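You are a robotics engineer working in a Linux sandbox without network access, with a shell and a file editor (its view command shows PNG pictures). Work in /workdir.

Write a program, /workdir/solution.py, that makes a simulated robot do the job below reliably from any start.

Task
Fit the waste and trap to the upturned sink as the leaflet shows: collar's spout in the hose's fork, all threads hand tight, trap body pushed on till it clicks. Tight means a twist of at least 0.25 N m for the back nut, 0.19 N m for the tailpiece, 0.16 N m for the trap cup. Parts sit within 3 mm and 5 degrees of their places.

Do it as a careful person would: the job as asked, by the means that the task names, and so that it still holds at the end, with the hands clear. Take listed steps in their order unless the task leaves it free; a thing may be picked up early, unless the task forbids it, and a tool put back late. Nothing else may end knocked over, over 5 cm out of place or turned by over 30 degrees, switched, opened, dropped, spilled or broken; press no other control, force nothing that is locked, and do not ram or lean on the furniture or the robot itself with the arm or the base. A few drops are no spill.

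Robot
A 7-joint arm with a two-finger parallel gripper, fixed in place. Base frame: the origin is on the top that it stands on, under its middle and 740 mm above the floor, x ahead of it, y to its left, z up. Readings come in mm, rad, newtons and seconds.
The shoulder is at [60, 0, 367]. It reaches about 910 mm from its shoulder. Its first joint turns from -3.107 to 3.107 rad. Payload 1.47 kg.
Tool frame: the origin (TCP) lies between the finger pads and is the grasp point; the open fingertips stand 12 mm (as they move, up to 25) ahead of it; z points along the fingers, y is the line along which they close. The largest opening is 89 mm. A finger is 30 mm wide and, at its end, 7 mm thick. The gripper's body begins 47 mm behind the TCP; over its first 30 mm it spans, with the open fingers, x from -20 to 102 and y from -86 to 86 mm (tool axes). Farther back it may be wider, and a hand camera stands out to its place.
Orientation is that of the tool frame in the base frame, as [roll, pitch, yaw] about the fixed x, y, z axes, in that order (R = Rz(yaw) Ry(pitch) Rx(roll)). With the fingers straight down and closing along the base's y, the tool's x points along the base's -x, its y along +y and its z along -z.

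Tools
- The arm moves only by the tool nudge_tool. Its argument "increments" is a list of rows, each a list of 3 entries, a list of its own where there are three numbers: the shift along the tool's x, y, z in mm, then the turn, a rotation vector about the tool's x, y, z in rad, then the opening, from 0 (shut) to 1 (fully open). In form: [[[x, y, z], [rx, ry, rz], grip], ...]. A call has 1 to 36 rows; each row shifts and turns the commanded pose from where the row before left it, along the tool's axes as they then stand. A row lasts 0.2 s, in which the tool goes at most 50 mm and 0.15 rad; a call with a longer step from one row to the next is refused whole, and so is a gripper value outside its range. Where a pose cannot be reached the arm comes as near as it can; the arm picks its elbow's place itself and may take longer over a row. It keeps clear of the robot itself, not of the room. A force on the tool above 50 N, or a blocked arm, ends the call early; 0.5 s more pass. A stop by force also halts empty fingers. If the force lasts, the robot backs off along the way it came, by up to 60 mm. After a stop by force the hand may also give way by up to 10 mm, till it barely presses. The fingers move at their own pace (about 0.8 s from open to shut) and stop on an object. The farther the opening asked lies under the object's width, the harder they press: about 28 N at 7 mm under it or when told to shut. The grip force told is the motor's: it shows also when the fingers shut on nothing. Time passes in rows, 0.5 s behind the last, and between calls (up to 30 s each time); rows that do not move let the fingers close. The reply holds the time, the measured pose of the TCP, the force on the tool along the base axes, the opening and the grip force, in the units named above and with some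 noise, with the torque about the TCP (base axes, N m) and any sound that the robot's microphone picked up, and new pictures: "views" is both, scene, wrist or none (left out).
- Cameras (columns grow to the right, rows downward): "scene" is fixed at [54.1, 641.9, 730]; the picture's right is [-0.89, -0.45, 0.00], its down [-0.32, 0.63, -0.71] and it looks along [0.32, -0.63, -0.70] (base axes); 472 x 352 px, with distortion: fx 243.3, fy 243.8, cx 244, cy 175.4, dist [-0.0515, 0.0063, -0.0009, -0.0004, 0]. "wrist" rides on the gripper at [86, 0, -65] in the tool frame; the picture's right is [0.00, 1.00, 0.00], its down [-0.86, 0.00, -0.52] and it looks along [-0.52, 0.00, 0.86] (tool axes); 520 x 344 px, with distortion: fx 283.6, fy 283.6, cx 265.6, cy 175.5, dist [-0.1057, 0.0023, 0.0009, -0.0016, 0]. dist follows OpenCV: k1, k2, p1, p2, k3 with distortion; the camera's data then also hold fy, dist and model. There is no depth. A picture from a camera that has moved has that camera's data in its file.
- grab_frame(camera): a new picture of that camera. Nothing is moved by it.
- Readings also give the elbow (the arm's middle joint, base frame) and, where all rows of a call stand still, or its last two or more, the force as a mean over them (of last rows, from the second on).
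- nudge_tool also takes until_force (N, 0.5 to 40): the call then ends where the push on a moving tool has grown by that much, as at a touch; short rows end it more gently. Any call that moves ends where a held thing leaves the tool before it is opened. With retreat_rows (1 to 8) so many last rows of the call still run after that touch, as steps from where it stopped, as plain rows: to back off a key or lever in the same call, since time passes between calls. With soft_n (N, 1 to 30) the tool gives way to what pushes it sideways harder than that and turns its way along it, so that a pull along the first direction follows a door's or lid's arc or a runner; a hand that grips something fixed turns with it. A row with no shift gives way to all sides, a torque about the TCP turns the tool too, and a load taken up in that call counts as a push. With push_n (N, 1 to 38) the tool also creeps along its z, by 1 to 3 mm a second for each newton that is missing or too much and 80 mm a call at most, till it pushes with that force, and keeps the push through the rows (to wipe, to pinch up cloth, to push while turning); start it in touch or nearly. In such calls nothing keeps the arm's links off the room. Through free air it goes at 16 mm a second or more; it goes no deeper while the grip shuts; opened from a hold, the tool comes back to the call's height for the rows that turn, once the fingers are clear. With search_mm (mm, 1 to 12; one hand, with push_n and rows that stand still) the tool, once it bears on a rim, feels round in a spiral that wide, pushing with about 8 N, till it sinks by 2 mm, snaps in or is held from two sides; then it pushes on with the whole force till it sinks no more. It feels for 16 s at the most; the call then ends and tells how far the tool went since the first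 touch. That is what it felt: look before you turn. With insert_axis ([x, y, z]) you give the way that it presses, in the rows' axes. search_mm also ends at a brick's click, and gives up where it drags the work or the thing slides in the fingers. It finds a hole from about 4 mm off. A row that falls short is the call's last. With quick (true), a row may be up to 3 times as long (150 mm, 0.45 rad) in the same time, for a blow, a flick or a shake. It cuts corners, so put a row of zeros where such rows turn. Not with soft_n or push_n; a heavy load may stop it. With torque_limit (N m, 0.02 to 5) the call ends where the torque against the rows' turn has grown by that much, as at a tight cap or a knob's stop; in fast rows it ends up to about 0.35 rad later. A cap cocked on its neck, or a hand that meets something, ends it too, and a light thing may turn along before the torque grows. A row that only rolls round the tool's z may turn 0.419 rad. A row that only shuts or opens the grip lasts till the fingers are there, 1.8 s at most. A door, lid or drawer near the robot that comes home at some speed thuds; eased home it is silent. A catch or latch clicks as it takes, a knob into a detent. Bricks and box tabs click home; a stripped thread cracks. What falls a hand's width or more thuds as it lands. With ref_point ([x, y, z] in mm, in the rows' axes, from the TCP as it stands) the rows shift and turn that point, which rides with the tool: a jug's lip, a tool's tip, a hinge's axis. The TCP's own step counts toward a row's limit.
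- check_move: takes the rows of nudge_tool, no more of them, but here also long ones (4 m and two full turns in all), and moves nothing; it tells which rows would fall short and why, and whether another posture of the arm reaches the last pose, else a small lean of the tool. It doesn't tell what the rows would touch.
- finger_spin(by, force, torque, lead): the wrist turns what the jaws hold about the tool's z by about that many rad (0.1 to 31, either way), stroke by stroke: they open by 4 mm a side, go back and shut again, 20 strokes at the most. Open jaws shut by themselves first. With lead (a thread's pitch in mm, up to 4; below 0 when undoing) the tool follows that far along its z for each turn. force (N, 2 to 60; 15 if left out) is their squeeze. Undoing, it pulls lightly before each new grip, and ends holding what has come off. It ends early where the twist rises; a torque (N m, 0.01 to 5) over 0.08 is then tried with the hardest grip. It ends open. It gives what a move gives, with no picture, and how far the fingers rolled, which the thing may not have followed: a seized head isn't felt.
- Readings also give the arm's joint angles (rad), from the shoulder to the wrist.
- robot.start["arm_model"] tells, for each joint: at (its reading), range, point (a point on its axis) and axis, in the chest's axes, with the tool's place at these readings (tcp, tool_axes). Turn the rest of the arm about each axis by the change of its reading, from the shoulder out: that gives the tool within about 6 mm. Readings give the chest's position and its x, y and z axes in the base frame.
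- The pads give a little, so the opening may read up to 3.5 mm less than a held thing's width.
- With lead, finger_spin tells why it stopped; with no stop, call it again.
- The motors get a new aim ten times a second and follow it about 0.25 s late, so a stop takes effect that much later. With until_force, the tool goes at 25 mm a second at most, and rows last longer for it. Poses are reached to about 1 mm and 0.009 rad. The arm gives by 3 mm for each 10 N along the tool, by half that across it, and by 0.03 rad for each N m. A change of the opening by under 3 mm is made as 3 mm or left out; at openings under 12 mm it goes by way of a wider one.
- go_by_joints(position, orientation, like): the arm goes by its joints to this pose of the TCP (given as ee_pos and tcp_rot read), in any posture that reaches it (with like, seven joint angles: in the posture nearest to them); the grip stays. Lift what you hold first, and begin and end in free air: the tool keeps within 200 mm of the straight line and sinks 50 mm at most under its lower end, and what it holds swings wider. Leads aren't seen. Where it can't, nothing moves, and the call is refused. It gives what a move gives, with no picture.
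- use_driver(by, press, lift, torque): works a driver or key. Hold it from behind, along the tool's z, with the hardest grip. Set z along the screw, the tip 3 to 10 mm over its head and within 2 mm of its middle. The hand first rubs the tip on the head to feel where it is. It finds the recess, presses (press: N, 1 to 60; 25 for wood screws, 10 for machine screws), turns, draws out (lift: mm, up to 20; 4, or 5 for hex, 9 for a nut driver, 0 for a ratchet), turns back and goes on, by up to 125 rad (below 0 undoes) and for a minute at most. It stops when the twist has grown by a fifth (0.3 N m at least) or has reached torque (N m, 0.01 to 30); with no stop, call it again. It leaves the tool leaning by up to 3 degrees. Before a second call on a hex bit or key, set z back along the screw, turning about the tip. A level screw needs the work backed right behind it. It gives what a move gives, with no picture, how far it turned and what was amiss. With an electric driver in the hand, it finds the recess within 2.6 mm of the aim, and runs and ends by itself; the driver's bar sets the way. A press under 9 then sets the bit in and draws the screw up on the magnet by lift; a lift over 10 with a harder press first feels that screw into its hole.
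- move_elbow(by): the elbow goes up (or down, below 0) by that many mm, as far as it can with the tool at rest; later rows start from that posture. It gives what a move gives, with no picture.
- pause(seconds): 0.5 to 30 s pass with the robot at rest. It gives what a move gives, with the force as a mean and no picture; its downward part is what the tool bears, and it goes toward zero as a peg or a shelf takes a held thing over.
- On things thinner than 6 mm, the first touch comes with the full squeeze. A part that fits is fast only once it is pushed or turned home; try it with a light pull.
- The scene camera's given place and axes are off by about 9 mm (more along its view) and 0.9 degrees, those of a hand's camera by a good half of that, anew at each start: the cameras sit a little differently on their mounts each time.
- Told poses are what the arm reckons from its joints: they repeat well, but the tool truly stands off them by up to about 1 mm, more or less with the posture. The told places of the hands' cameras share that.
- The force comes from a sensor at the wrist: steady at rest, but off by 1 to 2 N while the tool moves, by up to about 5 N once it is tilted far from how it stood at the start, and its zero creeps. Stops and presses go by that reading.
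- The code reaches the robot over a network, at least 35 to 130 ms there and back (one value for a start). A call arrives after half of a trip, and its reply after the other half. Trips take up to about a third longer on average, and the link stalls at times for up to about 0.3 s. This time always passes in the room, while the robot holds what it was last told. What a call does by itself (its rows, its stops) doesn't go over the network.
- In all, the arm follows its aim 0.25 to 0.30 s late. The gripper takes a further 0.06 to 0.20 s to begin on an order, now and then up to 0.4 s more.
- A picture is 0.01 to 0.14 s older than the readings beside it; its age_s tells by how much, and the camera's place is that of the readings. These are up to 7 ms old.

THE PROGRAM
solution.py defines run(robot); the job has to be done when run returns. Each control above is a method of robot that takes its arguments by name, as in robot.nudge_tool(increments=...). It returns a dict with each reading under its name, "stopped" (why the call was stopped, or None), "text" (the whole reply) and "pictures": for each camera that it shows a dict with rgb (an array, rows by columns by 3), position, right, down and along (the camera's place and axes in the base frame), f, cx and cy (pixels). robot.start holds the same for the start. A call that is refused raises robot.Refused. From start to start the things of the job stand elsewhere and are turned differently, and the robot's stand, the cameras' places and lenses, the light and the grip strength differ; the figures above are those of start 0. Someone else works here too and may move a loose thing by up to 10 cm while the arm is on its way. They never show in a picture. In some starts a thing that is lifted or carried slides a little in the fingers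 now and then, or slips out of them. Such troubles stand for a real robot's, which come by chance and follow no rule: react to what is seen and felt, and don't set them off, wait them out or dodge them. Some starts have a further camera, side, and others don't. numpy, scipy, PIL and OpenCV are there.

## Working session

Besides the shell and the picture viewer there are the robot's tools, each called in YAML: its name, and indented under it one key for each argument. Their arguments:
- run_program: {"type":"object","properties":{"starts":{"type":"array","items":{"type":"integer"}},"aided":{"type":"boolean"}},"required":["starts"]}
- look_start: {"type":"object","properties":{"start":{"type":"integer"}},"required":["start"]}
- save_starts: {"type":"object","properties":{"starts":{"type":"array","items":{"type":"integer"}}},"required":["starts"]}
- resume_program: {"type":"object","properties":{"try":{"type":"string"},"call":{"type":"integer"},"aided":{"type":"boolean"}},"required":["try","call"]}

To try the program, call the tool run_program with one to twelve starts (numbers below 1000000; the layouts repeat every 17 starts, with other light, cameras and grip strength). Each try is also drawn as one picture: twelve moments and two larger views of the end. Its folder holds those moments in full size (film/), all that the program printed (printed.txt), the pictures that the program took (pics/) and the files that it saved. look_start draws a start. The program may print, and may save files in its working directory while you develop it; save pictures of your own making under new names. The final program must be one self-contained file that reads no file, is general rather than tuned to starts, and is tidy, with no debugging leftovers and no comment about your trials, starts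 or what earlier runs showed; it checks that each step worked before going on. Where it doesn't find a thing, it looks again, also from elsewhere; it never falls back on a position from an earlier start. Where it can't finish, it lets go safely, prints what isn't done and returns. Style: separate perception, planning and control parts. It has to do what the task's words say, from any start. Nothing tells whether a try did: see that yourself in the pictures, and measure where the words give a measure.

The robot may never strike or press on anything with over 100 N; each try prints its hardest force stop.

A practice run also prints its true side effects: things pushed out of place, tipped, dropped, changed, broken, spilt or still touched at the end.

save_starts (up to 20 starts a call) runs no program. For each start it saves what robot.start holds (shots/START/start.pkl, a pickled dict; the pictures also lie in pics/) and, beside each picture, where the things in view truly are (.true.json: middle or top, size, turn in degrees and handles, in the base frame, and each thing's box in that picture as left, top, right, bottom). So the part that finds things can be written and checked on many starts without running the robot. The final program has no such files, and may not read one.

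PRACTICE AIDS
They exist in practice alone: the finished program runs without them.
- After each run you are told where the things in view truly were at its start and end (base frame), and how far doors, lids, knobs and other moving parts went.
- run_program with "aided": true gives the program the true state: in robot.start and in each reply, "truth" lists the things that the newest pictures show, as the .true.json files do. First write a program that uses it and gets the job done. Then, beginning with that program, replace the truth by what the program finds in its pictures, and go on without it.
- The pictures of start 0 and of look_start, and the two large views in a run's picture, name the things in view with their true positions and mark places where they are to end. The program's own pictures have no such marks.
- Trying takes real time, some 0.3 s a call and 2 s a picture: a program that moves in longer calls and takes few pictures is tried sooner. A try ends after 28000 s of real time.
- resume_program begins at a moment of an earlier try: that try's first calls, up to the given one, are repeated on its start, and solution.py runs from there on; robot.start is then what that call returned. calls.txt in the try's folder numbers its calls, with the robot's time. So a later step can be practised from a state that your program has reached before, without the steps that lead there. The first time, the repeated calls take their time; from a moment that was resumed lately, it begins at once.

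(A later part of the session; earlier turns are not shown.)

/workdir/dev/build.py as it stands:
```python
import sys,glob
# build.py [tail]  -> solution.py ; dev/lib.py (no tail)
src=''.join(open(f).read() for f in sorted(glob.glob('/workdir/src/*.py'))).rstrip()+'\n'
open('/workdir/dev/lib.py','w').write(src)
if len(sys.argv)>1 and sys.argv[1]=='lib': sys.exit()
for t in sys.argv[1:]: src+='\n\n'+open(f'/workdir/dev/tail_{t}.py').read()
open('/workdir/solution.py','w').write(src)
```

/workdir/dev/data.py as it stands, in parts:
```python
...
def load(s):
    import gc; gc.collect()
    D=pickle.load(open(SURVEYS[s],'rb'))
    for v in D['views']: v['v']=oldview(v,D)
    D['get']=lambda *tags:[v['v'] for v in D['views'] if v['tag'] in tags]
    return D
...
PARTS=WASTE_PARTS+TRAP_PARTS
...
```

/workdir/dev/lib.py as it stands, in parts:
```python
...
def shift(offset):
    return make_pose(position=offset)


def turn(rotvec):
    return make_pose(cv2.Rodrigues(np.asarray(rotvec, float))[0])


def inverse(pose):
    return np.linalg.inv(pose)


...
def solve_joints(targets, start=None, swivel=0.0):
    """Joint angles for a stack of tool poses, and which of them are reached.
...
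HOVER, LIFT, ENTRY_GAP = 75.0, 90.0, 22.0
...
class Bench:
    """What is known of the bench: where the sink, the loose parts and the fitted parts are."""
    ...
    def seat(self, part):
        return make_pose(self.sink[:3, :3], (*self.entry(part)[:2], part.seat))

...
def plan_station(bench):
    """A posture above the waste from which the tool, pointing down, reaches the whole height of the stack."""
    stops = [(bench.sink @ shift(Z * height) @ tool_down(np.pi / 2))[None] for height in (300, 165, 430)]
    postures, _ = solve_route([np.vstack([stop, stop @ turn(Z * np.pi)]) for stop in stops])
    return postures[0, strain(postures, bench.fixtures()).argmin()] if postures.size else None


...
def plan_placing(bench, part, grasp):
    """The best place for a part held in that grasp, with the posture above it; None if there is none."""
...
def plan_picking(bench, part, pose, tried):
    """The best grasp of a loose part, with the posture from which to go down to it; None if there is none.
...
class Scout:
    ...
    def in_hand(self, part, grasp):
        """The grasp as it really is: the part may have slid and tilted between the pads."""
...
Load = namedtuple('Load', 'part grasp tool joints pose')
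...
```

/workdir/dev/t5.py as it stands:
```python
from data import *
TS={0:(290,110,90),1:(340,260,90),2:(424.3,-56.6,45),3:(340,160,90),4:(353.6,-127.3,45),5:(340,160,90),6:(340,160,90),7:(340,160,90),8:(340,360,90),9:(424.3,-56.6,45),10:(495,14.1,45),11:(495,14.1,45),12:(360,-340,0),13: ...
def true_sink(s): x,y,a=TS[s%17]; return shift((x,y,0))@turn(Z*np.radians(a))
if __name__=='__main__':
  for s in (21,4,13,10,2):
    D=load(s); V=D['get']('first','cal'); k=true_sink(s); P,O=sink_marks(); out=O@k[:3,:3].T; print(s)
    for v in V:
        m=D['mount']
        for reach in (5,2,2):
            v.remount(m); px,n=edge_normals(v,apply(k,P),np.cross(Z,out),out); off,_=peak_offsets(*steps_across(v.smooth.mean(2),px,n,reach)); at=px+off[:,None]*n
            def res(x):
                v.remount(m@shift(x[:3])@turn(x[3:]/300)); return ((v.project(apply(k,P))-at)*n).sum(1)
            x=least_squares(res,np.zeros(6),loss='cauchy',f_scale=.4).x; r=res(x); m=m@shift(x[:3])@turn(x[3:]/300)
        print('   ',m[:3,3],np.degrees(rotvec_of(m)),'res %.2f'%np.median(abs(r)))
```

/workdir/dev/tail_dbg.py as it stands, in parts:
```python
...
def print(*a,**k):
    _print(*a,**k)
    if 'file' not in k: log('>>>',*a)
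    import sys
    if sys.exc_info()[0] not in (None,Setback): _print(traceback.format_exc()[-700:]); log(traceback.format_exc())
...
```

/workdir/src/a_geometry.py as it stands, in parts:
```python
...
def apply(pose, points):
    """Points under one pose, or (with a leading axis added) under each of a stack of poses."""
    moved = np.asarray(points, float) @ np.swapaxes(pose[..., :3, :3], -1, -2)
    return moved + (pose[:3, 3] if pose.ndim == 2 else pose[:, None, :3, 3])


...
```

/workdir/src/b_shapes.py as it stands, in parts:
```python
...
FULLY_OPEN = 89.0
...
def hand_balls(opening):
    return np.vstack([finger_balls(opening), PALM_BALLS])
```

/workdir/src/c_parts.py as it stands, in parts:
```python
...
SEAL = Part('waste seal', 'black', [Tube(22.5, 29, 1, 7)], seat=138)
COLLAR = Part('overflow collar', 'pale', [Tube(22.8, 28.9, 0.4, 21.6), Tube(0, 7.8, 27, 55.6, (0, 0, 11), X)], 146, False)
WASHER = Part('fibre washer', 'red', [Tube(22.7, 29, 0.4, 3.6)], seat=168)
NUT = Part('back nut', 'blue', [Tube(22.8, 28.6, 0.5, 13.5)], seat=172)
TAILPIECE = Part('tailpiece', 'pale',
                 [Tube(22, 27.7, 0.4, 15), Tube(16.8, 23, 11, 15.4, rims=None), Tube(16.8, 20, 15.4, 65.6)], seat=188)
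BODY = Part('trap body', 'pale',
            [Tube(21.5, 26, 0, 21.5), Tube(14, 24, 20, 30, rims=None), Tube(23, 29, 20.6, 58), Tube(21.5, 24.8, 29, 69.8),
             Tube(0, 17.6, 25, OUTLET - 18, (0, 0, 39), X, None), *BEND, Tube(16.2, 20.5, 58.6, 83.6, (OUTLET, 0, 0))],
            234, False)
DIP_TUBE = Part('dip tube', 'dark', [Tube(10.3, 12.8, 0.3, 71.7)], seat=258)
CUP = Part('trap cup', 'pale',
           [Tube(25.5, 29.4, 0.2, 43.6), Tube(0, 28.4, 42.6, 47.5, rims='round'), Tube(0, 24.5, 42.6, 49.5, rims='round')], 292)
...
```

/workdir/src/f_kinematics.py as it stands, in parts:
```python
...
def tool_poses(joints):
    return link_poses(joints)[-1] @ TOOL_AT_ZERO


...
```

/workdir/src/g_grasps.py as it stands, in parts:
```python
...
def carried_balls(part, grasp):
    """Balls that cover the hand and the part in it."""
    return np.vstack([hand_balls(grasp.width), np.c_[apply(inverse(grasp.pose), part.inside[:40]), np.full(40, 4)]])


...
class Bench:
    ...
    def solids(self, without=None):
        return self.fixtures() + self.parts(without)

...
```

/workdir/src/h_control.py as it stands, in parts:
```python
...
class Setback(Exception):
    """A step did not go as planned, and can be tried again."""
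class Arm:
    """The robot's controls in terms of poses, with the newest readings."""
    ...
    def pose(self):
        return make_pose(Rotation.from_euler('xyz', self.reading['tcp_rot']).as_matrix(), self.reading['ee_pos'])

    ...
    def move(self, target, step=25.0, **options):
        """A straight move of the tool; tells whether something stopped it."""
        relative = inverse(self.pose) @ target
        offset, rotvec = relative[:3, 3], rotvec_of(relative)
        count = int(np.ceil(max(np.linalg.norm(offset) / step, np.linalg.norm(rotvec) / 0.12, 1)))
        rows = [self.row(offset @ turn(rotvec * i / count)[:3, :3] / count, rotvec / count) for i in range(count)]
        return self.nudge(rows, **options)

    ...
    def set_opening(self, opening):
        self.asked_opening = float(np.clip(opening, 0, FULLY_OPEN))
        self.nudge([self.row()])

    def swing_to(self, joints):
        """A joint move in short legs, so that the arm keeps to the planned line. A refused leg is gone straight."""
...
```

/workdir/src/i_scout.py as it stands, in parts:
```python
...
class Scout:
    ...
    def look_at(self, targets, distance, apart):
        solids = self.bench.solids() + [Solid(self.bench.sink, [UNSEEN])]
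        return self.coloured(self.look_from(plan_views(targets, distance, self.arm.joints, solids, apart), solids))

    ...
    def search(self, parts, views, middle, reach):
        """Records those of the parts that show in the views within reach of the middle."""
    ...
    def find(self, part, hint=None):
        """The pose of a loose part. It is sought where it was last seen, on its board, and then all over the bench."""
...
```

```bash
cd /workdir; grep -v "  twist" runs/031_start13/log.txt | awk '/fibre washer: fitted/{f=1} f' | head -24 | cut -c1-260; sed -n 125,150p runs/031_start13/calls.txt | cut -c1-200
```

```text
  254 >>> fibre washer: fitted
  267   24:examine back nut 0.25 err [1.  0.3 0.3] tilt 1.0/0 true [383.0, -268.0, 7.0] moved [-0.9 -0.1  0.8] [-0.4 -0.9  0.1]
  267 PICK #133 back nut final True w 56.5 gc 0.0 lean 0 tilt 1 cost 0.4 [-0.7  0.3 -0.   2.4 -0.   0.4 -2.3] 0.3s
  272   25:recheck back nut 0.24 err [ 1.  -0.4 -0.2] tilt 0.5/0 true [383.0, -268.0, 7.0] moved [ 0.  -0.7 -0.4] [ 0.5  0.1 -0. ]
  278    #139 nudge_tool {'until_force': 5} [ 383.9 -268.8   24.5] F [-0.4, 0.4, 0.3] T [-0.06, -0.05, 0.0] w 67.6 
  281    #141 nudge_tool {'until_force': 12} [ 383.8 -268.1   50.2] F [-0.4, 0.3, 0.1] T [-0.04, -0.06, 0.0] w 56.4 
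  284   26:in_hand back nut 0.23 err [ 0.7 -1.2 -0.4] tilt 0.6/1 true [383.0, -267.0, 97.0] moved [-0.3  0.1  0.6] [-0.2 -0.4 -0. ]
  284 PLACE #143 (None, array([ 0.6, -0.3, -0. ,  2.6,  0. ,  0.8, -2.5]), np.float64(0.0))
  287    #145 go_by_joints {} [449.3 -34.8 215.6] F [0.1, 2.7, 0.3] T [-0.3, -0.01, 0.0] w 42.8 heard: thud|stopped: the held thing left the tool; the commanded pose is now the measured one
  287 >>> back nut: the arm was stopped on its way (the held thing left the tool; the commanded pose is now the measured one)
  288    #146 nudge_tool {} [449.  -37.2 215.4] F [-0.1, 0.2, -0.1] T [-0.02, -0.01, 0.0] w 67.6 heard: thud
  291    #147 nudge_tool {'until_force': 12} [449.4 -36.9 245.9] F [-0.4, 0.3, 0.0] T [-0.05, -0.04, 0.0] w 67.6 heard: thud
  307   27:search back nut -1.00  (0 guesses, 0.0s)
  307   28:search back nut -1.00  (0 guesses, 0.0s)
  320   29:search back nut -1.00  (0 guesses, 0.0s)
  320   30:search back nut -1.00  (0 guesses, 0.0s)
  342   31:search back nut -1.00  (0 guesses, 0.0s)
  342   32:search back nut -1.00  (0 guesses, 0.0s)
  357   33:search back nut -1.00  (0 guesses, 0.0s)
  357   34:search back nut -1.00  (0 guesses, 0.0s)
  374   35:search back nut -1.00  (0 guesses, 0.0s)
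  374   36:search back nut -1.00  (0 guesses, 0.0s)
  409   37:search back nut -1.00  (0 guesses, 0.0s)
  409   38:search back nut -1.00  (0 guesses, 0.0s)
125 252.7 s go_by_joints
126 253.6 s nudge_tool
127 256.4 s go_by_joints
128 258.0 s go_by_joints
129 259.9 s go_by_joints
130 260.8 s nudge_tool
131 264.8 s go_by_joints
132 265.9 s go_by_joints
133 266.8 s nudge_tool
134 270.2 s go_by_joints
135 271.1 s nudge_tool
136 272.0 s nudge_tool
137 273.2 s nudge_tool
138 274.1 s nudge_tool
139 278.0 s nudge_tool
140 279.3 s nudge_tool
141 281.4 s nudge_tool
142 283.1 s nudge_tool
143 284.0 s nudge_tool
144 285.4 s go_by_joints
145 287.1 s go_by_joints
146 288.4 s nudge_tool
147 290.7 s nudge_tool
148 291.8 s nudge_tool
149 293.5 s go_by_joints
150 294.4 s nudge_tool
```

```bash
cd /workdir && cat src/f_kinematics.py; sed -n 75,146p src/b_shapes.py
```

```text
# ======================================================================================
# Planning
# ======================================================================================

JOINT_POINTS = np.array([[60, 0, 367], [60, 0, 367], [60, 0, 660], [112.5, 0, 660],
                         [35, 0, 1002.6], [35, 0, 1002.6], [-41, 0, 1099.6]])
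JOINT_AXES = np.array([Z, Y, Z, Y, Z, Y, Z])
JOINT_RANGE = np.array([[-2.9, 2.9], [-1.3, 1.9], [-2.9, 2.9], [0.2, 3.02], [-2.9, 2.9], [-1.3, 2.6], [-2.95, 2.95]])
SWIVELS = (0.0, -0.7, 0.7, -1.3, 1.3)
TOOL_AT_ZERO = make_pose(np.diag([-1, -1, 1]), (-41, 0, 1249.4))
LINK_BALLS = {2: [(60, 0, 560, 60), (85, 0, 640, 75)], 3: [(40, 0, 700, 65), (35, 0, 790, 50), (35, 0, 870, 48)],
              4: [(35, 0, 940, 58), (35, 0, 1002, 65)], 5: [(-41, 0, 1002, 48), (-41, 0, 1050, 44)]}


def link_poses(joints):
    """For rows of joint angles, how each of the seven links has moved from the zero posture."""
    links, pose = [], np.eye(4)
    for point, axis, angles in zip(JOINT_POINTS, JOINT_AXES, joints.T):
        step = np.tile(np.eye(4), (len(joints), 1, 1))
        a, b = (0, 1) if axis[2] else (2, 0)
        step[:, a, a] = step[:, b, b] = np.cos(angles)
        step[:, b, a], step[:, a, b] = np.sin(angles), -np.sin(angles)
        step[:, :3, 3] = point - step[:, :3, :3] @ point
        pose = pose @ step
        links.append(pose)
    return links


def tool_poses(joints):
    return link_poses(joints)[-1] @ TOOL_AT_ZERO


def solve_joints(targets, start=None, swivel=0.0):
    """Joint angles for a stack of tool poses, and which of them are reached.

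    They lie near the given start, or else have the elbow up and the third joint near the swivel.
    """
    if start is None:
        wrist = targets[:, :3, 3] - 250 * targets[:, :3, 2] - JOINT_POINTS[0]
        joints = np.tile([0, 0.2, 0, 1.4, 0, 1.2, 0], (len(targets), 1))
        joints[:, 0], joints[:, 2] = np.arctan2(wrist[:, 1], wrist[:, 0]) - 0.7 * swivel, swivel
        twist = inverse(tool_poses(joints)) @ targets
        joints[:, 6] = np.arctan2(twist[:, 1, 0] - twist[:, 0, 1], twist[:, 0, 0] + twist[:, 1, 1])
    else:
        joints = np.broadcast_to(start, (len(targets), 7)).copy()
    for step in range(24):
        links = link_poses(joints)
        tool = links[-1] @ TOOL_AT_ZERO
        error = np.c_[(targets - tool)[:, :3, 3] / 300, rotvec_of(targets @ inverse(tool))]
        axes = np.stack([link[:, :3, :3] @ axis for link, axis in zip(links, JOINT_AXES)], axis=1)
        points = np.stack([apply(link, [point])[:, 0] for link, point in zip(links, JOINT_POINTS)], axis=1)
        transposed = np.concatenate([np.cross(axes, tool[:, None, :3, 3] - points) / 300, axes], axis=2)
        jacobian = np.swapaxes(transposed, 1, 2)
        relax = np.zeros((len(joints), 7, 1))
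        if start is None and step < 14:
            relax[:, 2, 0] = 0.6 * (swivel - joints[:, 2])
        change = relax + transposed @ np.linalg.solve(jacobian @ transposed + 1e-3 * np.eye(6),
                                                      error[..., None] - jacobian @ relax)
        joints += change[..., 0] * np.minimum(1, 0.4 / (np.abs(change).max(axis=1) + 1e-9))
        joints[:, :6] = np.clip(joints[:, :6], *JOINT_RANGE[:6].T)
    if start is None:
        joints[:, 6] = (joints[:, 6] + np.pi) % (2 * np.pi) - np.pi
    return joints, (np.linalg.norm(error, axis=1) < 2e-3) & (np.abs(joints[:, 6]) < JOINT_RANGE[6, 1])


def solve_route(stops):
    """Postures for routes of tool poses (stops by routes), each route with several swivels of the elbow.

    Returns the postures (stops by solutions) that reach all stops, and each solution's route.
    """
    postures, routes = [], np.repeat(np.arange(len(stops[0])), len(SWIVELS))
    for stop in stops:
        if len(routes):
            joints, reached = solve_joints(stop[routes], postures[0] if postures else None, np.resize(SWIVELS, len(routes)))
            postures, routes = [posture[reached] for posture in postures + [joints]], routes[reached]
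    return np.array(postures), routes


def ball_clearance(poses, balls, solids):
    """For a stack of poses, the least gap between the balls that ride with them and the solids."""
    return (distance_to(solids, apply(poses, balls[:, :3]), 120.0) - balls[:, 3]).min(axis=1)


def arm_clearance(joints, solids):
    links = link_poses(joints)
    return np.min([ball_clearance(links[link], np.array(balls, float), solids)
                   for link, balls in LINK_BALLS.items()], axis=0)


def clearance(joints, balls, solids):
    return np.minimum(arm_clearance(joints, solids), ball_clearance(tool_poses(joints), balls, solids))


def effort(joints):
    """A cost for postures that are stretched, folded or twisted."""
    outside = np.maximum(np.abs(joints - [0, 0.3, 0, 1.65, 0, 1.0, 0]) - [2.2, 1.0, 0.1, 1.05, 0.8, 0.9, 2.6], 0)
    return outside @ [1, 1, 0.3, 2, 0.5, 1, 1]


def strain(postures, solids):
    """A cost for postures (stops by solutions), infinite where the arm comes too near to the solids."""
    gaps = np.min([arm_clearance(joints, solids) for joints in postures], axis=0)
    return np.where(gaps > 8, effort(postures).mean(axis=0) + ramp(gaps, 40, 8), np.inf)


def tool_down(yaw, lean=(0, 0, 0)):
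    """A tool pointing down with its x at the given heading, then leant by a rotation vector in its axes."""
    return turn(Z * yaw) @ turn(X * np.pi) @ turn(lean)


def plan_path(start, goal, balls, solids):
    """Postures to pass through, goal last, so that joint moves between them stay clear."""
    ends = np.array([start, goal])
    wanted = min(30, clearance(ends, balls, solids).min() - 4)
    options = [[], []]
    for vias, end, pose in zip(options, ends, tool_poses(ends)):
        inward = unit((JOINT_POINTS[0] - pose[:3, 3]) * (1, 1, 0))
        lifts = [shift(Z * up + inward * back) @ pose for up in (70, 150, 250, 350) for back in (0, 0.5 * up)]
        joints, reached = solve_joints(np.array(lifts), end)
        vias += [[]] + [[posture] for posture in joints[reached]]
    paths = [np.array([start, *first, *last, goal]) for first in options[0] for last in options[1]]
    paths.sort(key=lambda path: np.abs(np.diff(path, axis=0)[:, :6]).max(axis=1).sum() + 0.2 * len(path))
    best, best_gap = None, -np.inf
    for path in paths:
        along = np.vstack([np.linspace(a, b, 20) for a, b in zip(path, path[1:])])
        gap = clearance(along, balls, solids).min()
        if gap > best_gap:
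            best, best_gap = path, gap
        if gap >= wanted:
            break
    return best[1:] if best_gap > min(wanted, 5) else None


def plan_views(targets, distance, joints, solids, apart=0.6):
    """Postures that show the hand camera each target from the distance, from different sides."""
    leans = [(0, 0, 0), (0, 0.3, 0), (0, -0.25, 0), (0.3, 0.15, 0), (-0.3, 0.15, 0), (0, 0.54, 0)]
    turned = np.array([tool_down(yaw, lean) for yaw in np.radians(np.arange(0, 360, 15)) for lean in leans])
    sight = turned[:, :3, :3] @ unit(CAMERA[:3, 2] - 0.1 * CAMERA[:3, 1])
    chosen, sights = [], []
    for target in targets:
        poses = turned.copy()
        poses[:, :3, 3] = target - distance * sight - turned[:, :3, :3] @ CAMERA[:3, 3]
        options, reached = solve_joints(poses)
        gap = clearance(options, hand_balls(FULLY_OPEN), solids)
        line = target - sight[:, None] * np.linspace(70, distance, 10)[:, None]
        cost = (effort(options) + 0.25 * np.abs(options - joints).max(axis=1) + 3 * (1 + sight[:, 2])
                + 3 * ramp(distance_to(solids, line).min(axis=1), 35, 0) + ramp(gap, 45, 20))
        for earlier in sights:
            cost += 4 * ramp(angle_between(sight, earlier), apart, 0)
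        cost[~reached | (gap < 20)] = np.inf
        best = cost.argmin()
        if np.isfinite(cost[best]):
            joints = options[best]
            chosen.append(joints)
            sights.append(sight[best])
    return chosen


    for pose, shapes in solids:
        local = apply(inverse(pose), flat)
        low, high = local.min(axis=0) - horizon, local.max(axis=0) + horizon
        for shape in shapes:
            if np.all((shape.centre + shape.radius > low) & (shape.centre - shape.radius < high)):
                nearest = np.minimum(nearest, shape.distance(local))
    return nearest.reshape(points.shape[:-1])


# The bench, in the sink's frame: the origin on the table under the waste, x toward the hose.
SINK_TOP = 133.0
WASTE_TOP = 197.3
WASTE_BORE = 16.85
PAD = Box((-135.15, -64.85), (-55.15, 55.15), (130, SINK_TOP))
WASTE = Tube(0, 21.5, 130, 198)
STEEL = [Box((-168, 168), (-138, 138), (0, SINK_TOP), 40), Box((-198, 198), (-167, 167), (17, 20), 35),
         Tube(0, 46, 130, 138), WASTE, Box((44, 82), (-15, 15), (130, 168)),
         Box((80, 175), (-10, 10), (130, 168)), Box((160, 195), (-10, 10), (70, 150))]
CLAMPS = [shape for side in (-1, 1) for shape in (Box(sorted((side * 190, side * 231)), (-11, 11), (0, 28)),
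                                                  Tube(0, 6, 28, 35, (side * 212, 0, 0)))]
TABLE = Box((-700, 780), (-222, 620), (-40, 0))
BOARDS = [Box((-445, -255), (-170, 120), (-10, 18)), Box((255, 445), (-170, 120), (-10, 18))]
WOODWORK = [TABLE, *BOARDS, Box((-205, -165), (-175, 175), (0, 18)), Box((165, 205), (-175, 175), (0, 18)),
            *(Box((x - 4, x + 4), (y - 30, y + 30), (10, 26)) for x in (-319, -281) for y in (-25, -115)),
            Tube(0, 18.5, 10, 34, (300, -25, 0)), Box((351, 371), (-45, -5), (10, 40))]
SIGHT_BLOCKERS = [Box((-150, 150), (-120, 120), (0, SINK_TOP), 40), WASTE, *STEEL[4:], *CLAMPS]
UNSEEN = Box((-520, 520), (-220, 160), (0, 85))
RESTING_SPOTS = [(-385, -110, 18), (-385, -25, 18), (-385, 65, 18), (390, -110, 18), (390, 65, 18), (-108, 0, SINK_TOP)]
LEAFLET = Box((0, 470), (270, 510), (0, 345))
WALLS = [Box((-800, 800), (620, 700), (0, 1500)), Box((-800, -710), (-800, 700), (0, 1500))]
ROBOT_STAND = [Box((-130, 142), (-133, 212), (0, 100)), Tube(0, 66, 100, 400, (60, 0, 0)),
               Tube(0, 33, 100, 1500, (-100, 172, 0))]


# The hand, in the tool's frame.
FULLY_OPEN = 89.0
CAMERA = make_pose(np.c_[Y, unit([-0.857, 0, -0.516]), unit([-0.516, 0, 0.857])], (86, 0, -65))


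def fingertip(opening):
    """How far the fingertips stand ahead of the TCP: they swing forward as they close."""
    return np.sqrt(55 ** 2 - (35.465 - (FULLY_OPEN - opening) / 2) ** 2) - 30.04


def finger_shapes(opening):
    half, tip = opening / 2, fingertip(opening)
    return [Box((-x, x), sorted((side * (half + near), side * (half + far))), (tip + back, tip + front))
            for side in (-1, 1)
            for x, near, far, back, front in ((15, 0, 7, -18, 0), (15, 0, 12, -38, -18),
                                              (17, 2, 22, -52, -38), (17, 4, 36, -70, -52))]


def finger_balls(opening):
    """Balls (x, y, z, radius) that cover both fingers."""
    half, tip = opening / 2, fingertip(opening)
    rows = [(3.5, -3.5, 3.5, 5), (3.5, -10, 3.5, 5), (4.5, -17, 4.5, 4), (6, -26, 6, 3), (7, -35, 7, 3),
            (12, -45, 10, 2), (22, -58, 13, 2), (26, -70, 14, 2)]
    return np.array([(x, side * (half + out), tip + back, radius)
                     for side in (-1, 1) for out, back, radius, count in rows
                     for x in np.linspace(-1, 1, count) * max(15 - radius, 4)])


PALM_BALLS = np.array([(0, y, -68, 21) for y in (-36, -18, 0, 18, 36)]
                      + [(0, y, z, r) for y in (-26, 0, 26) for z, r in ((-98, 28), (-130, 36))]
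                      + [(0, 0, -170, 50), (-44, 0, -84, 19), (-44, 0, -106, 19),
                         (90, 0, -72, 22), (98, 0, -86, 25), (68, 0, -104, 12), (48, 0, -116, 12)], float)


def hand_balls(opening):
    return np.vstack([finger_balls(opening), PALM_BALLS])
```

View /workdir/runs/031_start13/film.png

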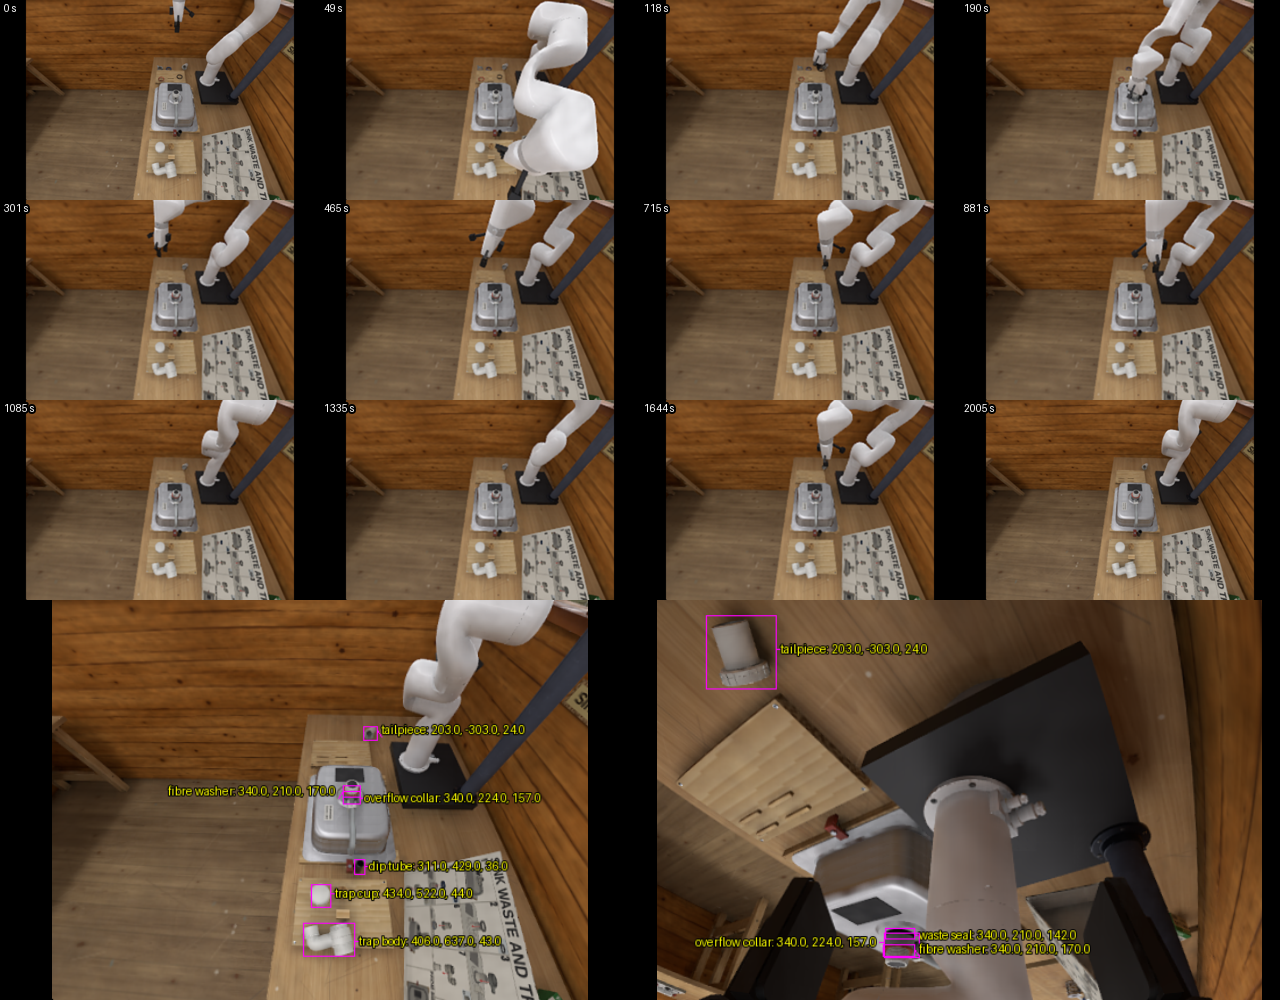

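```bash
cd /workdir && ls runs/031_start13 | head; cat > dev/tail_x.py <<'EOF'
np.set_printoptions(precision=2,suppress=True,linewidth=200)
def run(robot):
    robot.start.setdefault('pictures',{})
    if 'wrist' not in robot.start['pictures']: robot.start['pictures']=robot.grab_frame(camera='wrist')['pictures']
    arm=Arm(robot)
    def show(w): r=arm.reading; print(w,r['ee_pos'],r['width'],r['gripper_force'],r['stopped'],[(t['centre'],t['tilt']) for t in r.get('truth') or [] if t['name']=='back nut'])
    show('start')
    for o in (42.5,30,0):
        arm.set_opening(o); show(o)
    try: arm.swing_to(np.array([0.6,-0.3,0,2.5,0,0.85,-2.5]))
    except Setback as e: print(e)
    show('end')
EOF
python3 dev/build.py x
```

```text
calls.txt
dbg.pkl
film
film.png
log.txt
pics
printed.txt
solution.py
```

resume_program:
  try: "031_start13"
  call: 143
  aided: true

```text
start 13: the program ran to its end; ended at 290 s after 5 calls; force stops 0; side effects: sk nut is still touched; picture: runs/032_start13/film.png
truly, at the start (base frame, mm): waste seal middle [276.0, -133.0, 22.0], turned 79.0 degrees; overflow collar middle [482.0, -276.0, 11.0], turned -58.0 degrees; fibre washer middle [455.0, -90.0, 28.0], turned 90.0 degrees; dip tube middle [311.0, 429.0, 36.0], turned 139.0 degrees; back nut middle [383.0, -268.0, 7.0], turned -48.0 degrees; tailpiece middle [203.0, -303.0, 24.0], turned 160.0 degrees; trap body middle [406.0, 637.0, 43.0], turned 15.0 degrees; trap cup middle [434.0, 522.0, 44.0], turned 41.0 degrees
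truly, at the end (base frame, mm): waste seal middle [340.0, 210.0, 142.0], turned 55.0 degrees; overflow collar middle [340.0, 224.0, 157.0], turned 90.0 degrees; fibre washer middle [340.0, 210.0, 170.0], turned 145.0 degrees; dip tube middle [311.0, 429.0, 36.0], turned 139.0 degrees; back nut middle [377.0, 218.0, 267.0], turned 40.0 degrees; tailpiece middle [203.0, -303.0, 24.0], turned 160.0 degrees; trap body middle [406.0, 637.0, 43.0], turned 15.0 degrees; trap cup middle [434.0, 522.0, 44.0], turned 41.0 degrees
start [383.7, -268.0, 114.9] 56.4 28.2 None [([383.0, -267.0, 97.0], 1)]
42.5 [383.7, -268.0, 114.9] 56.4 27.6 None [([383.0, -267.0, 97.0], 1)]
30 [383.7, -268.0, 114.9] 56.4 28.3 None [([383.0, -267.0, 97.0], 1)]
0 [383.7, -268.0, 114.9] 56.4 27.4 None [([383.0, -267.0, 97.0], 1)]
end [376.4, 218.0, 284.8] 56.0 27.6 None [([377.0, 218.0, 267.0], 5)]
```

```bash
cd /workdir && cat > dev/tail_x.py <<'EOF'
np.set_printoptions(precision=2,suppress=True,linewidth=200)
def run(robot):
    print(robot.start['clock'],robot.start['ee_pos'])
    for i in range(16):
        r=robot.grab_frame(camera='scene')
        print(r.get('clock'),[(t['centre'],t['tilt']) for t in r.get('truth') or [] if t['name']=='back nut'])
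EOF
python3 dev/build.py x
```

```text
(no output)
```

resume_program:
  try: "031_start13"
  call: 145
  aided: true

```text
start 13: the program ran to its end; ended at 290 s after 16 calls; force stops 0; side effects: sk nut is still touched; picture: runs/033_start13/film.png
truly, at the start (base frame, mm): waste seal middle [276.0, -133.0, 22.0], turned 79.0 degrees; overflow collar middle [482.0, -276.0, 11.0], turned -58.0 degrees; fibre washer middle [455.0, -90.0, 28.0], turned 90.0 degrees; dip tube middle [311.0, 429.0, 36.0], turned 139.0 degrees; back nut middle [383.0, -268.0, 7.0], turned -48.0 degrees; tailpiece middle [203.0, -303.0, 24.0], turned 160.0 degrees; trap body middle [406.0, 637.0, 43.0], turned 15.0 degrees; trap cup middle [434.0, 522.0, 44.0], turned 41.0 degrees
truly, at the end (base frame, mm): overflow collar middle [340.0, 224.0, 157.0], turned 90.0 degrees; fibre washer middle [340.0, 210.0, 170.0], turned 145.0 degrees; dip tube middle [311.0, 429.0, 36.0], turned 139.0 degrees; back nut middle [446.0, -10.0, 201.0], turned -5.0 degrees; tailpiece middle [203.0, -303.0, 24.0], turned 160.0 degrees; trap body middle [406.0, 637.0, 43.0], turned 15.0 degrees; trap cup middle [434.0, 522.0, 44.0], turned 41.0 degrees
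287.9 [446.7, -10.2, 219.2]
None [([446.0, -10.0, 201.0], 0)]
None [([446.0, -10.0, 201.0], 0)]
None [([446.0, -10.0, 201.0], 0)]
None [([446.0, -10.0, 201.0], 0)]
None [([446.0, -10.0, 201.0], 0)]
None [([446.0, -10.0, 201.0], 0)]
None [([446.0, -10.0, 201.0], 0)]
None [([446.0, -10.0, 201.0], 0)]
None [([446.0, -10.0, 201.0], 0)]
None [([446.0, -10.0, 201.0], 0)]
None [([446.0, -10.0, 201.0], 0)]
None [([446.0, -10.0, 201.0], 0)]
None [([446.0, -10.0, 201.0], 0)]
None [([446.0, -10.0, 201.0], 0)]
None [([446.0, -10.0, 201.0], 0)]
None [([446.0, -10.0, 201.0], 0)]
```

```bash
cd /workdir && cat > dev/tail_x.py <<'EOF'
np.set_printoptions(precision=2,suppress=True,linewidth=200)
def run(robot):
    robot.start.setdefault('pictures',{})
    if 'wrist' not in robot.start['pictures']: robot.start['pictures']=robot.grab_frame(camera='wrist')['pictures']
    arm=Arm(robot); arm.asked_opening=0
    arm.move(shift(200*Z)@arm.pose)
    for d in (10,20,40,80,160,-300):
        t=arm.reading['clock']; arm.swing_to(solve_joints((shift(d*Y)@arm.pose)[None],arm.joints)[0][0]); print(d,round(arm.reading['clock']-t,2))
    j=arm.joints; j[2]+=0.6; j=solve_joints(arm.pose[None],j)[0][0]; arm.swing_to(j); print(arm.joints)
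    for d in (100,100,100):
        j=solve_joints((shift(d*Y)@arm.pose)[None],arm.joints)[0][0]
        t=arm.reading['clock']; arm.move(shift(d*Y)@arm.pose,20); print(round(arm.reading['clock']-t,2),arm.joints-j)
    arm.move(shift(600*X)@arm.pose,20); print(arm.reading['stopped'],arm.pose[:3,3]); print([l for l in arm.reading['text'].split('\n') if len(l)>70])
EOF
python3 dev/build.py x
```

```text
(no output)
```

resume_program:
  try: "031_start13"
  call: 143
  aided: true

```text
start 13: the program ran to its end; ended at 308 s after 12 calls; force stops 0; side effects: sk nut is still touched; picture: runs/034_start13/film.png
truly, at the start (base frame, mm): waste seal middle [276.0, -133.0, 22.0], turned 79.0 degrees; overflow collar middle [482.0, -276.0, 11.0], turned -58.0 degrees; fibre washer middle [455.0, -90.0, 28.0], turned 90.0 degrees; dip tube middle [311.0, 429.0, 36.0], turned 139.0 degrees; back nut middle [383.0, -268.0, 7.0], turned -48.0 degrees; tailpiece middle [203.0, -303.0, 24.0], turned 160.0 degrees; trap body middle [406.0, 637.0, 43.0], turned 15.0 degrees; trap cup middle [434.0, 522.0, 44.0], turned 41.0 degrees
truly, at the end (base frame, mm): overflow collar middle [340.0, 224.0, 157.0], turned 90.0 degrees; fibre washer middle [340.0, 210.0, 170.0], turned 145.0 degrees; dip tube middle [311.0, 429.0, 36.0], turned 139.0 degrees; back nut middle [752.0, 43.0, 298.0], turned -48.0 degrees; tailpiece middle [203.0, -303.0, 24.0], turned 160.0 degrees; trap body middle [406.0, 637.0, 43.0], turned 15.0 degrees; trap cup middle [434.0, 522.0, 44.0], turned 41.0 degrees
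10 0.9
20 1.0
40 1.0
80 1.1
160 1.4
-300 2.4
[-0.89 -0.18  0.21  2.26  0.04  1.05 -2.33]
2.7 [ 0.02  0.   -0.02  0.   -0.01  0.    0.  ]
1.9 [-0. -0.  0.  0. -0. -0. -0.]
2.7 [-0.02 -0.01  0.01 -0.    0.01  0.   -0.01]
None [752.3  43.6 314.9]
['out of reach, approached as far as the arm can: row 20 (row 20: the arm is stretched; short by 16.0 mm and 0.0 rad)']
```

```bash
cd /workdir && cat > dev/ed.py <<'EOF'
def sub(f,a,b):
    f='/workdir/'+({'A':'src/a_geometry.py','B':'src/b_shapes.py','C':'src/c_parts.py','D':'src/d_camera.py','E':'src/e_find.py','F':'src/f_kinematics.py','G':'src/g_grasps.py','H':'src/h_control.py','I':'src/i_scout.py','J':'src/j_fitter.py','T':'dev/tail_dbg.py'}.get(f,f))
    s=open(f).read(); assert s.count(a)==1,(f,s.count(a),a); open(f,'w').write(s.replace(a,b))
EOF
cd dev && python3 - <<'EOF'
from ed import sub
sub('F','''def plan_path(start, goal, balls, solids):
    """Postures to pass through, goal last, so that joint moves between them stay clear."""
''','''def straight_line(start, goal, count):
    """Postures from start to goal, like those of a joint move but with the tool on a straight line where it can be."""
    swung = np.linspace(start, goal, count)
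    poses = tool_poses(swung)
    poses[:, :3, 3] = np.linspace(poses[0, :3, 3], poses[-1, :3, 3], count)
    joints, reached = solve_joints(poses, swung)
    return joints if reached.all() and np.abs(joints - swung).max() < 0.6 else swung


def plan_path(start, goal, balls, solids, line):
    """Postures to pass through, goal last, so that the lines between them stay clear."""
''')
sub('F',"along = np.vstack([np.linspace(a, b, 20) for","along = np.vstack([line(a, b, 20) for")
sub('H',"""        self.asked_opening, self.clicked = FULLY_OPEN, False
""","""        self.asked_opening, self.clicked, self.cargo = FULLY_OPEN, False, None
""")
sub('H',"""        self.balls = hand_balls(FULLY_OPEN)
""","")
sub('H','''    def travel(self, joints, solids):
        """Goes to a posture by a way that keeps the arm, the hand and what it holds clear of the solids."""
        path = plan_path(self.joints, joints, self.balls, solids)
        if path is None:
            raise Setback('there is no free way for the arm')
        for posture in path:
            self.swing_to(posture)
''','''    def carry_to(self, joints):
        """A slow, straight move to a posture, so that a part that slips out is not flung off the bench."""
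        line = straight_line(self.joints, joints, 20)
        count = min(int(np.max(np.abs(joints - self.joints) / [0.25, 0.25, 0.4, 0.4, 0.5, 0.5, 1.5])) + 1, 19)
        legs = line[np.linspace(0, 19, count + 1).round().astype(int)[1:]]
        for leg, pose in zip(legs, tool_poses(legs)):
            if self.move(pose, 20.0):
                raise Setback(f'the arm was stopped on its way ({self.reading["stopped"]})')
            if np.abs(leg - self.joints).max() > 0.15:
                self.swing_to(leg)

    def travel(self, joints, solids):
        """Goes to a posture by a way that keeps the arm, the hand and what it holds clear of the solids."""
        if self.cargo is None:
            path, go_to = plan_path(self.joints, joints, hand_balls(FULLY_OPEN), solids, np.linspace), self.swing_to
        else:
            path, go_to = plan_path(self.joints, joints, self.cargo, solids, straight_line), self.carry_to
        if path is None:
            raise Setback('there is no free way for the arm')
        for posture in path:
            go_to(posture)
''')
sub('J',"self.arm.balls = carried_balls(part, self.load.grasp)","self.arm.cargo = carried_balls(part, self.load.grasp)")
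sub('J',"self.load, self.arm.balls = None, hand_balls(FULLY_OPEN)","self.load = self.arm.cargo = None")
sub('J',"""                pose = self.scout.find(part, hint)
""","""                pose = self.scout.find(part, hint)
                if pose is None:
                    print(f'{part.name}: it is nowhere to be seen')
                    return False
""")
sub('I','''"""The pose of a loose part. It is sought where it was last seen, on its board, and then all over the bench."""''',
'''"""The pose of a loose part, or None. It is sought where it was last seen, on its board, and all over the bench."""''')
sub('I',"""        haunts = [] if hint is None else [hint]
        haunts += list(apply(bench.sink, [(350 * side, -20, 30), (0, 0, 100), (-350 * side, -20, 30), (500 * side, 120, 30),
                                          (200 * side, 220, 30)]))
        for middle in [None] + haunts:
""","""        for middle in [None] + [hint] * (hint is not None) + list(apply(bench.sink, HAUNTS * (side, 1, 1))):
""")
sub('I',"""        raise Setback('it is nowhere to be seen')
""","""        return None
""")
sub('I',"""SEARCH_ORDER = [BODY, TAILPIECE, COLLAR, CUP, NUT, WASHER, SEAL, DIP_TUBE]
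""","""SEARCH_ORDER = [BODY, TAILPIECE, COLLAR, CUP, NUT, WASHER, SEAL, DIP_TUBE]
# Where a lost part is sought in turn, in the sink's frame with x toward the part's own board.
HAUNTS = np.array([(350, -20, 30), (0, 0, 100), (200, 220, 30), (500, 150, 30), (520, -100, 30), (-350, -20, 30),
                   (-200, 220, 30), (-120, -160, 60), (150, -160, 60), (-520, 50, 30), (300, 20, 30)])
""")
sub('I',"""        self.search(parts, self.look_at(middle + corners, 390, 0.45), middle, 300)
""","""        views = self.look_at(middle + corners, 390, 0.45)
        if len(views) > 1:
            self.search(parts, views, middle, 300)
""")
EOF
cd .. && python3 dev/build.py dbg && cat dev/t20.py dev/data.py && grep -n "balls\b" src/j_fitter.py src/i_scout.py src/h_control.py
```

```text
from t5 import *
P={}
for f in ('10','32'): P.update(pickle.load(open(f'/workdir/v/poses{f}.pkl','rb')))
for s in eval(sys.argv[1]):
    b=Bench(true_sink(s)); b.posture=plan_station(b); b.loose={p:P[s,p.name] for p in PARTS}; row='%2d'%s
    if s==11: b.loose[TAILPIECE]=b.sink@shift((-258,-200,10))@turn(X*.38)
    for p in PARTS:
        t=time.time(); k=plan_picking(b,p,b.loose[p],[]); t=time.time()-t
        if k is None: row+='|   NONE       '
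        else:
            tool=k.pose@k.grasp.pose; lean=np.degrees(angle_between(k.grasp.pose[:3,2],-Z))
            gap=ball_clearance(tool[None],hand_balls(opening_for(k.grasp.width)),b.solids(p))[0]
            row+='|%s%2.0f %2.0f %3.1f %2.0f'%(' ' if k.grasp.final else '*',lean,np.degrees(angle_between(tool[:3,2],-Z)),k.cost,gap)
        if t>5: row+='(%ds)'%t
        del b.loose[p]; b.fitted[p]=b.seat(p)
    print(row,flush=True)
import sys,glob,pickle,time; sys.path.insert(0,'/workdir/dev')
from lib import *
np.set_printoptions(precision=2,suppress=True,linewidth=170)
SURVEYS={int(f.split('start')[1].split('/')[0]):f for f in sorted(glob.glob('/workdir/runs/02[012]_*/views.pkl'))}
def oldview(v,D): return View(v['pic'],inverse(v['tool'])@told_place(v['pic'])@D['mount'],v['tool'],v['w'])
def load(s):
    import gc; gc.collect()
    D=pickle.load(open(SURVEYS[s],'rb'))
    for v in D['views']: v['v']=oldview(v,D)
    D['get']=lambda *tags:[v['v'] for v in D['views'] if v['tag'] in tags]
    return D
def grid(ims,cols,fn='/workdir/v/a.png'):
    ims=list(ims)
    while len(ims)%cols: ims.append(ims[0]*0)
    cv2.imwrite(fn,np.vstack([np.hstack(ims[i:i+cols]) for i in range(0,len(ims),cols)]))
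def bgr(v): return np.ascontiguousarray(v.rgb[...,::-1]).astype(np.uint8)
def label(im,t): cv2.putText(im,str(t),(4,16),0,.5,(0,255,0),1,cv2.LINE_AA); return im
PARTS=WASTE_PARTS+TRAP_PARTS
BYNAME={p.name:p for p in PARTS}
def draw(v,part,pose,S=None,size=260,col=(0,255,0)):
    P,_,_,b=outline(part,apply(inverse(pose),v.eye)); u=v.project(apply(pose,P))
    m=(u.min(0)+u.max(0))/2; h=(u.max(0)-u.min(0)).max()/2+10; S=size/2/h
    im=cv2.warpAffine(bgr(v),np.array([[S,0,size/2-S*m[0]],[0,S,size/2-S*m[1]]]),(size,size),flags=cv2.INTER_CUBIC)
    for p,k in zip(size/2+(u-m)*S,b): cv2.circle(im,tuple(map(int,np.round(p))),1,col if k else (255,0,255),-1)
    return im
def err(part,pose,t):
    c=part.middle(pose); tilt=np.degrees(angle_between(pose[:3,2],Z))
    if part in (SEAL,WASHER,NUT,DIP_TUBE): tilt=min(tilt,180-tilt); tt=min(t['tilt'],180-t['tilt'])
    else: tt=t['tilt']
    yaw=0 if part.round else (np.degrees(np.arctan2(pose[1,0],pose[0,0]))-t['yaw']+180)%360-180
    return np.r_[c-t['centre'],tilt-tt,yaw]
src/j_fitter.py:56:        self.arm.cargo = carried_balls(part, self.load.grasp)
src/h_control.py:113:            path, go_to = plan_path(self.joints, joints, hand_balls(FULLY_OPEN), solids, np.linspace), self.swing_to
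```

```bash
cd /workdir/dev && python3 - <<'EOF'
from ed import sub
sub('J',"""        self.load = self.load._replace(grasp=self.scout.in_hand(part, grasp))
        self.arm.cargo = carried_balls(part, self.load.grasp)
""","""        self.record(self.load._replace(grasp=self.scout.in_hand(part, grasp)))
""")
sub('J',"""    def held_pose(self):
""","""    def record(self, load):
        self.load, self.arm.cargo = load, load and carried_balls(load.part, load.grasp)

    def held_pose(self):
""")
sub('J',"self.load = Load(part, grasp, arm.pose, arm.joints, self.bench.loose.pop(part))","self.record(Load(part, grasp, arm.pose, arm.joints, self.bench.loose.pop(part)))")
sub('J',"self.load = self.arm.cargo = None","self.record(None)")
EOF
python3 build.py dbg; cat > t28.py <<'EOF'
from t5 import *
P={}
for f in ('10','32'): P.update(pickle.load(open(f'/workdir/v/poses{f}.pkl','rb')))
class Fake(Arm):
    def __init__(s,j): s.j=j.copy(); s.reading={'stopped':None}; s.n=0; s.sw=0; s.trace=[]
    joints=property(lambda s:s.j.copy()); pose=property(lambda s:tool_poses(s.j[None])[0])
    def move(s,t,step): s.j=solve_joints(t[None],s.j)[0][0]; s.n+=1; s.trace.append(t[:3,3]); return False
    def swing_to(s,j): s.j=j.copy(); s.sw+=1
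for s in eval(sys.argv[1]):
    b=Bench(true_sink(s)); b.posture=plan_station(b); b.loose={p:P[s,p.name] for p in PARTS}; row='%2d'%s
    if s==11: b.loose[TAILPIECE]=b.sink@shift((-258,-200,10))@turn(X*.38)
    for p in PARTS:
        k=plan_picking(b,p,b.loose[p],[]); del b.loose[p]
        j=solve_joints((shift(Z*LIFT)@k.pose@k.grasp.pose)[None],k.joints)[0][0]; pl=plan_placing(b,p,k.grasp)
        a=Fake(j); a.cargo=carried_balls(p,k.grasp); t=time.time()
        try: a.travel(pl.joints,b.solids()); tr=np.array(a.trace); row+='|%2d %d z%3.0f v%4.0f %.1f'%(a.n,a.sw,tr[:,2].max(),apply(inverse(b.sink),tr)[:,1].min(),time.time()-t)
        except Setback as e: row+='| NO WAY'
        b.fitted[p]=b.seat(p)
    print(row,flush=True)
EOF
export OMP_NUM_THREADS=1; python3 t28.py "range(0,9)" & python3 t28.py "range(9,17)"; wait
```

```text
 9| 5 2 z316 v -21 0.2| 5 1 z315 v -86 0.2| 5 2 z309 v -86 0.2| 6 1 z314 v -12 0.2| 7 3 z349 v -32 0.2| 5 1 z333 v  -5 0.3| 7 5 z567 v   0 1.0| 7 1 z498 v-100 0.6
 0| 6 1 z316 v -21 0.3| 7 3 z245 v -68 0.3| 5 2 z309 v -75 0.3| 4 4 z244 v -22 0.2| NO WAY| 5 1 z423 v-107 0.2| 6 1 z535 v-108 0.4| 6 3 z450 v   0 0.3
 1| 6 0 z316 v -16 0.2| 6 2 z245 v-166 0.2| 5 2 z309 v -82 0.2| 6 2 z313 v  -3 0.2| 7 2 z349 v -41 0.2| 5 1 z333 v  -6 0.2| 7 0 z487 v-104 0.9| 7 1 z497 v   0 0.8
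10| 5 2 z316 v -13 0.2| 6 1 z315 v -20 0.2| 5 2 z309 v -90 0.2| 5 4 z314 v   0 0.3| 4 2 z231 v  -5 0.1| 9 2 z349 v -72 2.7| 6 0 z419 v-182 0.3| 9 1 z496 v -50 3.4
11| 4 1 z316 v -14 0.2| 6 3 z315 v -23 0.3| 4 1 z309 v -77 0.3| 7 3 z314 v   0 0.5| 5 2 z349 v-164 0.3| 5 0 z333 v  -8 0.2| 6 1 z535 v -70 0.4| 6 2 z497 v  -0 0.5
 2| 5 2 z316 v -14 0.3| 6 2 z315 v -40 0.3| 5 2 z309 v -85 0.3| 5 4 z314 v   0 0.2| 5 1 z279 v   0 6.5| 6 2 z501 v-109 0.6| 6 1 z417 v   0 0.6| 7 2 z463 v  -2 2.7
12| 4 1 z316 v -24 0.2| 5 2 z315 v -70 0.2| 4 1 z309 v -78 0.2| 5 1 z314 v   0 0.2| 7 0 z349 v   0 0.2| 8 5 z421 v -13 0.3| 7 1 z534 v -87 0.4| 7 2 z462 v-105 1.6
13| 6 3 z316 v -11 0.2| 6 3 z315 v-109 0.2| 5 2 z309 v -86 0.2| 7 2 z314 v -39 0.3| 6 3 z291 v   0 0.3| 6 1 z424 v -35 0.3| 5 1 z417 v  -4 0.5| 8 3 z496 v -68 0.4
 3| 5 1 z316 v -22 0.3| 6 2 z315 v -67 0.3| 6 3 z239 v-104 0.2| 6 0 z314 v   0 0.3| 8 1 z279 v  -0 0.3| 7 2 z403 v -70 0.6| 6 0 z537 v -34 0.8| 7 1 z497 v  -0 0.6
14| 4 0 z316 v -21 0.2| 6 2 z315 v -70 0.2| 5 2 z309 v -75 0.2| 4 1 z313 v  -2 0.2| 4 1 z299 v  -6 0.2| 8 3 z421 v -11 0.5| 5 1 z487 v  -0 0.5| 9 4 z463 v-138 1.8
 4| 8 4 z316 v -15 0.3| 8 4 z315 v-138 0.5| 7 5 z309 v-106 0.4|11 4 z594 v -30 6.8| 9 3 z279 v  -8 0.3|10 3 z501 v  -3 0.6| 6 5 z560 v-130 0.6| 7 2 z397 v -66 0.4
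15| 5 1 z316 v -24 0.2| 6 1 z245 v -53 0.2| 5 1 z239 v-101 0.2| 7 3 z311 v  -8 0.4| 7 1 z349 v  -0 0.2| 8 2 z421 v -15 0.3| 6 2 z570 v -10 1.2| 5 3 z390 v  -0 0.3
 5| 5 2 z316 v  -7 0.3| 6 2 z245 v -68 0.2| 6 2 z239 v-119 0.3| 6 0 z314 v   0 0.3| 9 3 z629 v-135 1.7| 7 1 z424 v  -6 0.2| 6 3 z417 v   0 0.3| 7 1 z496 v-125 0.4
16| 6 3 z316 v -11 0.2| 6 2 z315 v-140 0.3| 6 3 z239 v-108 0.2| 7 2 z314 v  -0 0.2| 7 2 z349 v -74 0.2| 6 1 z424 v -94 0.3| 5 1 z517 v-141 0.5| 7 3 z498 v   0 0.8
 6| 6 2 z246 v -22 0.1| 7 2 z315 v-116 0.2| 5 2 z309 v -76 0.1| 7 2 z314 v   0 0.2| 4 1 z229 v  -8 0.1| 6 2 z424 v-121 0.1| 7 3 z567 v -95 0.8| 6 3 z450 v  -0 0.3
 7| 5 2 z316 v -18 0.1| 6 1 z245 v-152 0.1| 5 2 z309 v -85 0.1| 9 2 z314 v  -3 0.2| 9 1 z279 v  -0 0.1| 6 1 z333 v  -4 0.1| 7 1 z472 v-132 1.2| 6 2 z398 v   0 0.5
 8| 7 5 z316 v -11 0.2| 7 3 z315 v -38 0.2| 5 2 z309 v -85 0.1| 5 4 z314 v   0 0.2| 5 4 z349 v   0 0.1| 5 1 z358 v-142 0.1| 9 1 z565 v -62 0.4| 4 0 z389 v   0 0.2
```

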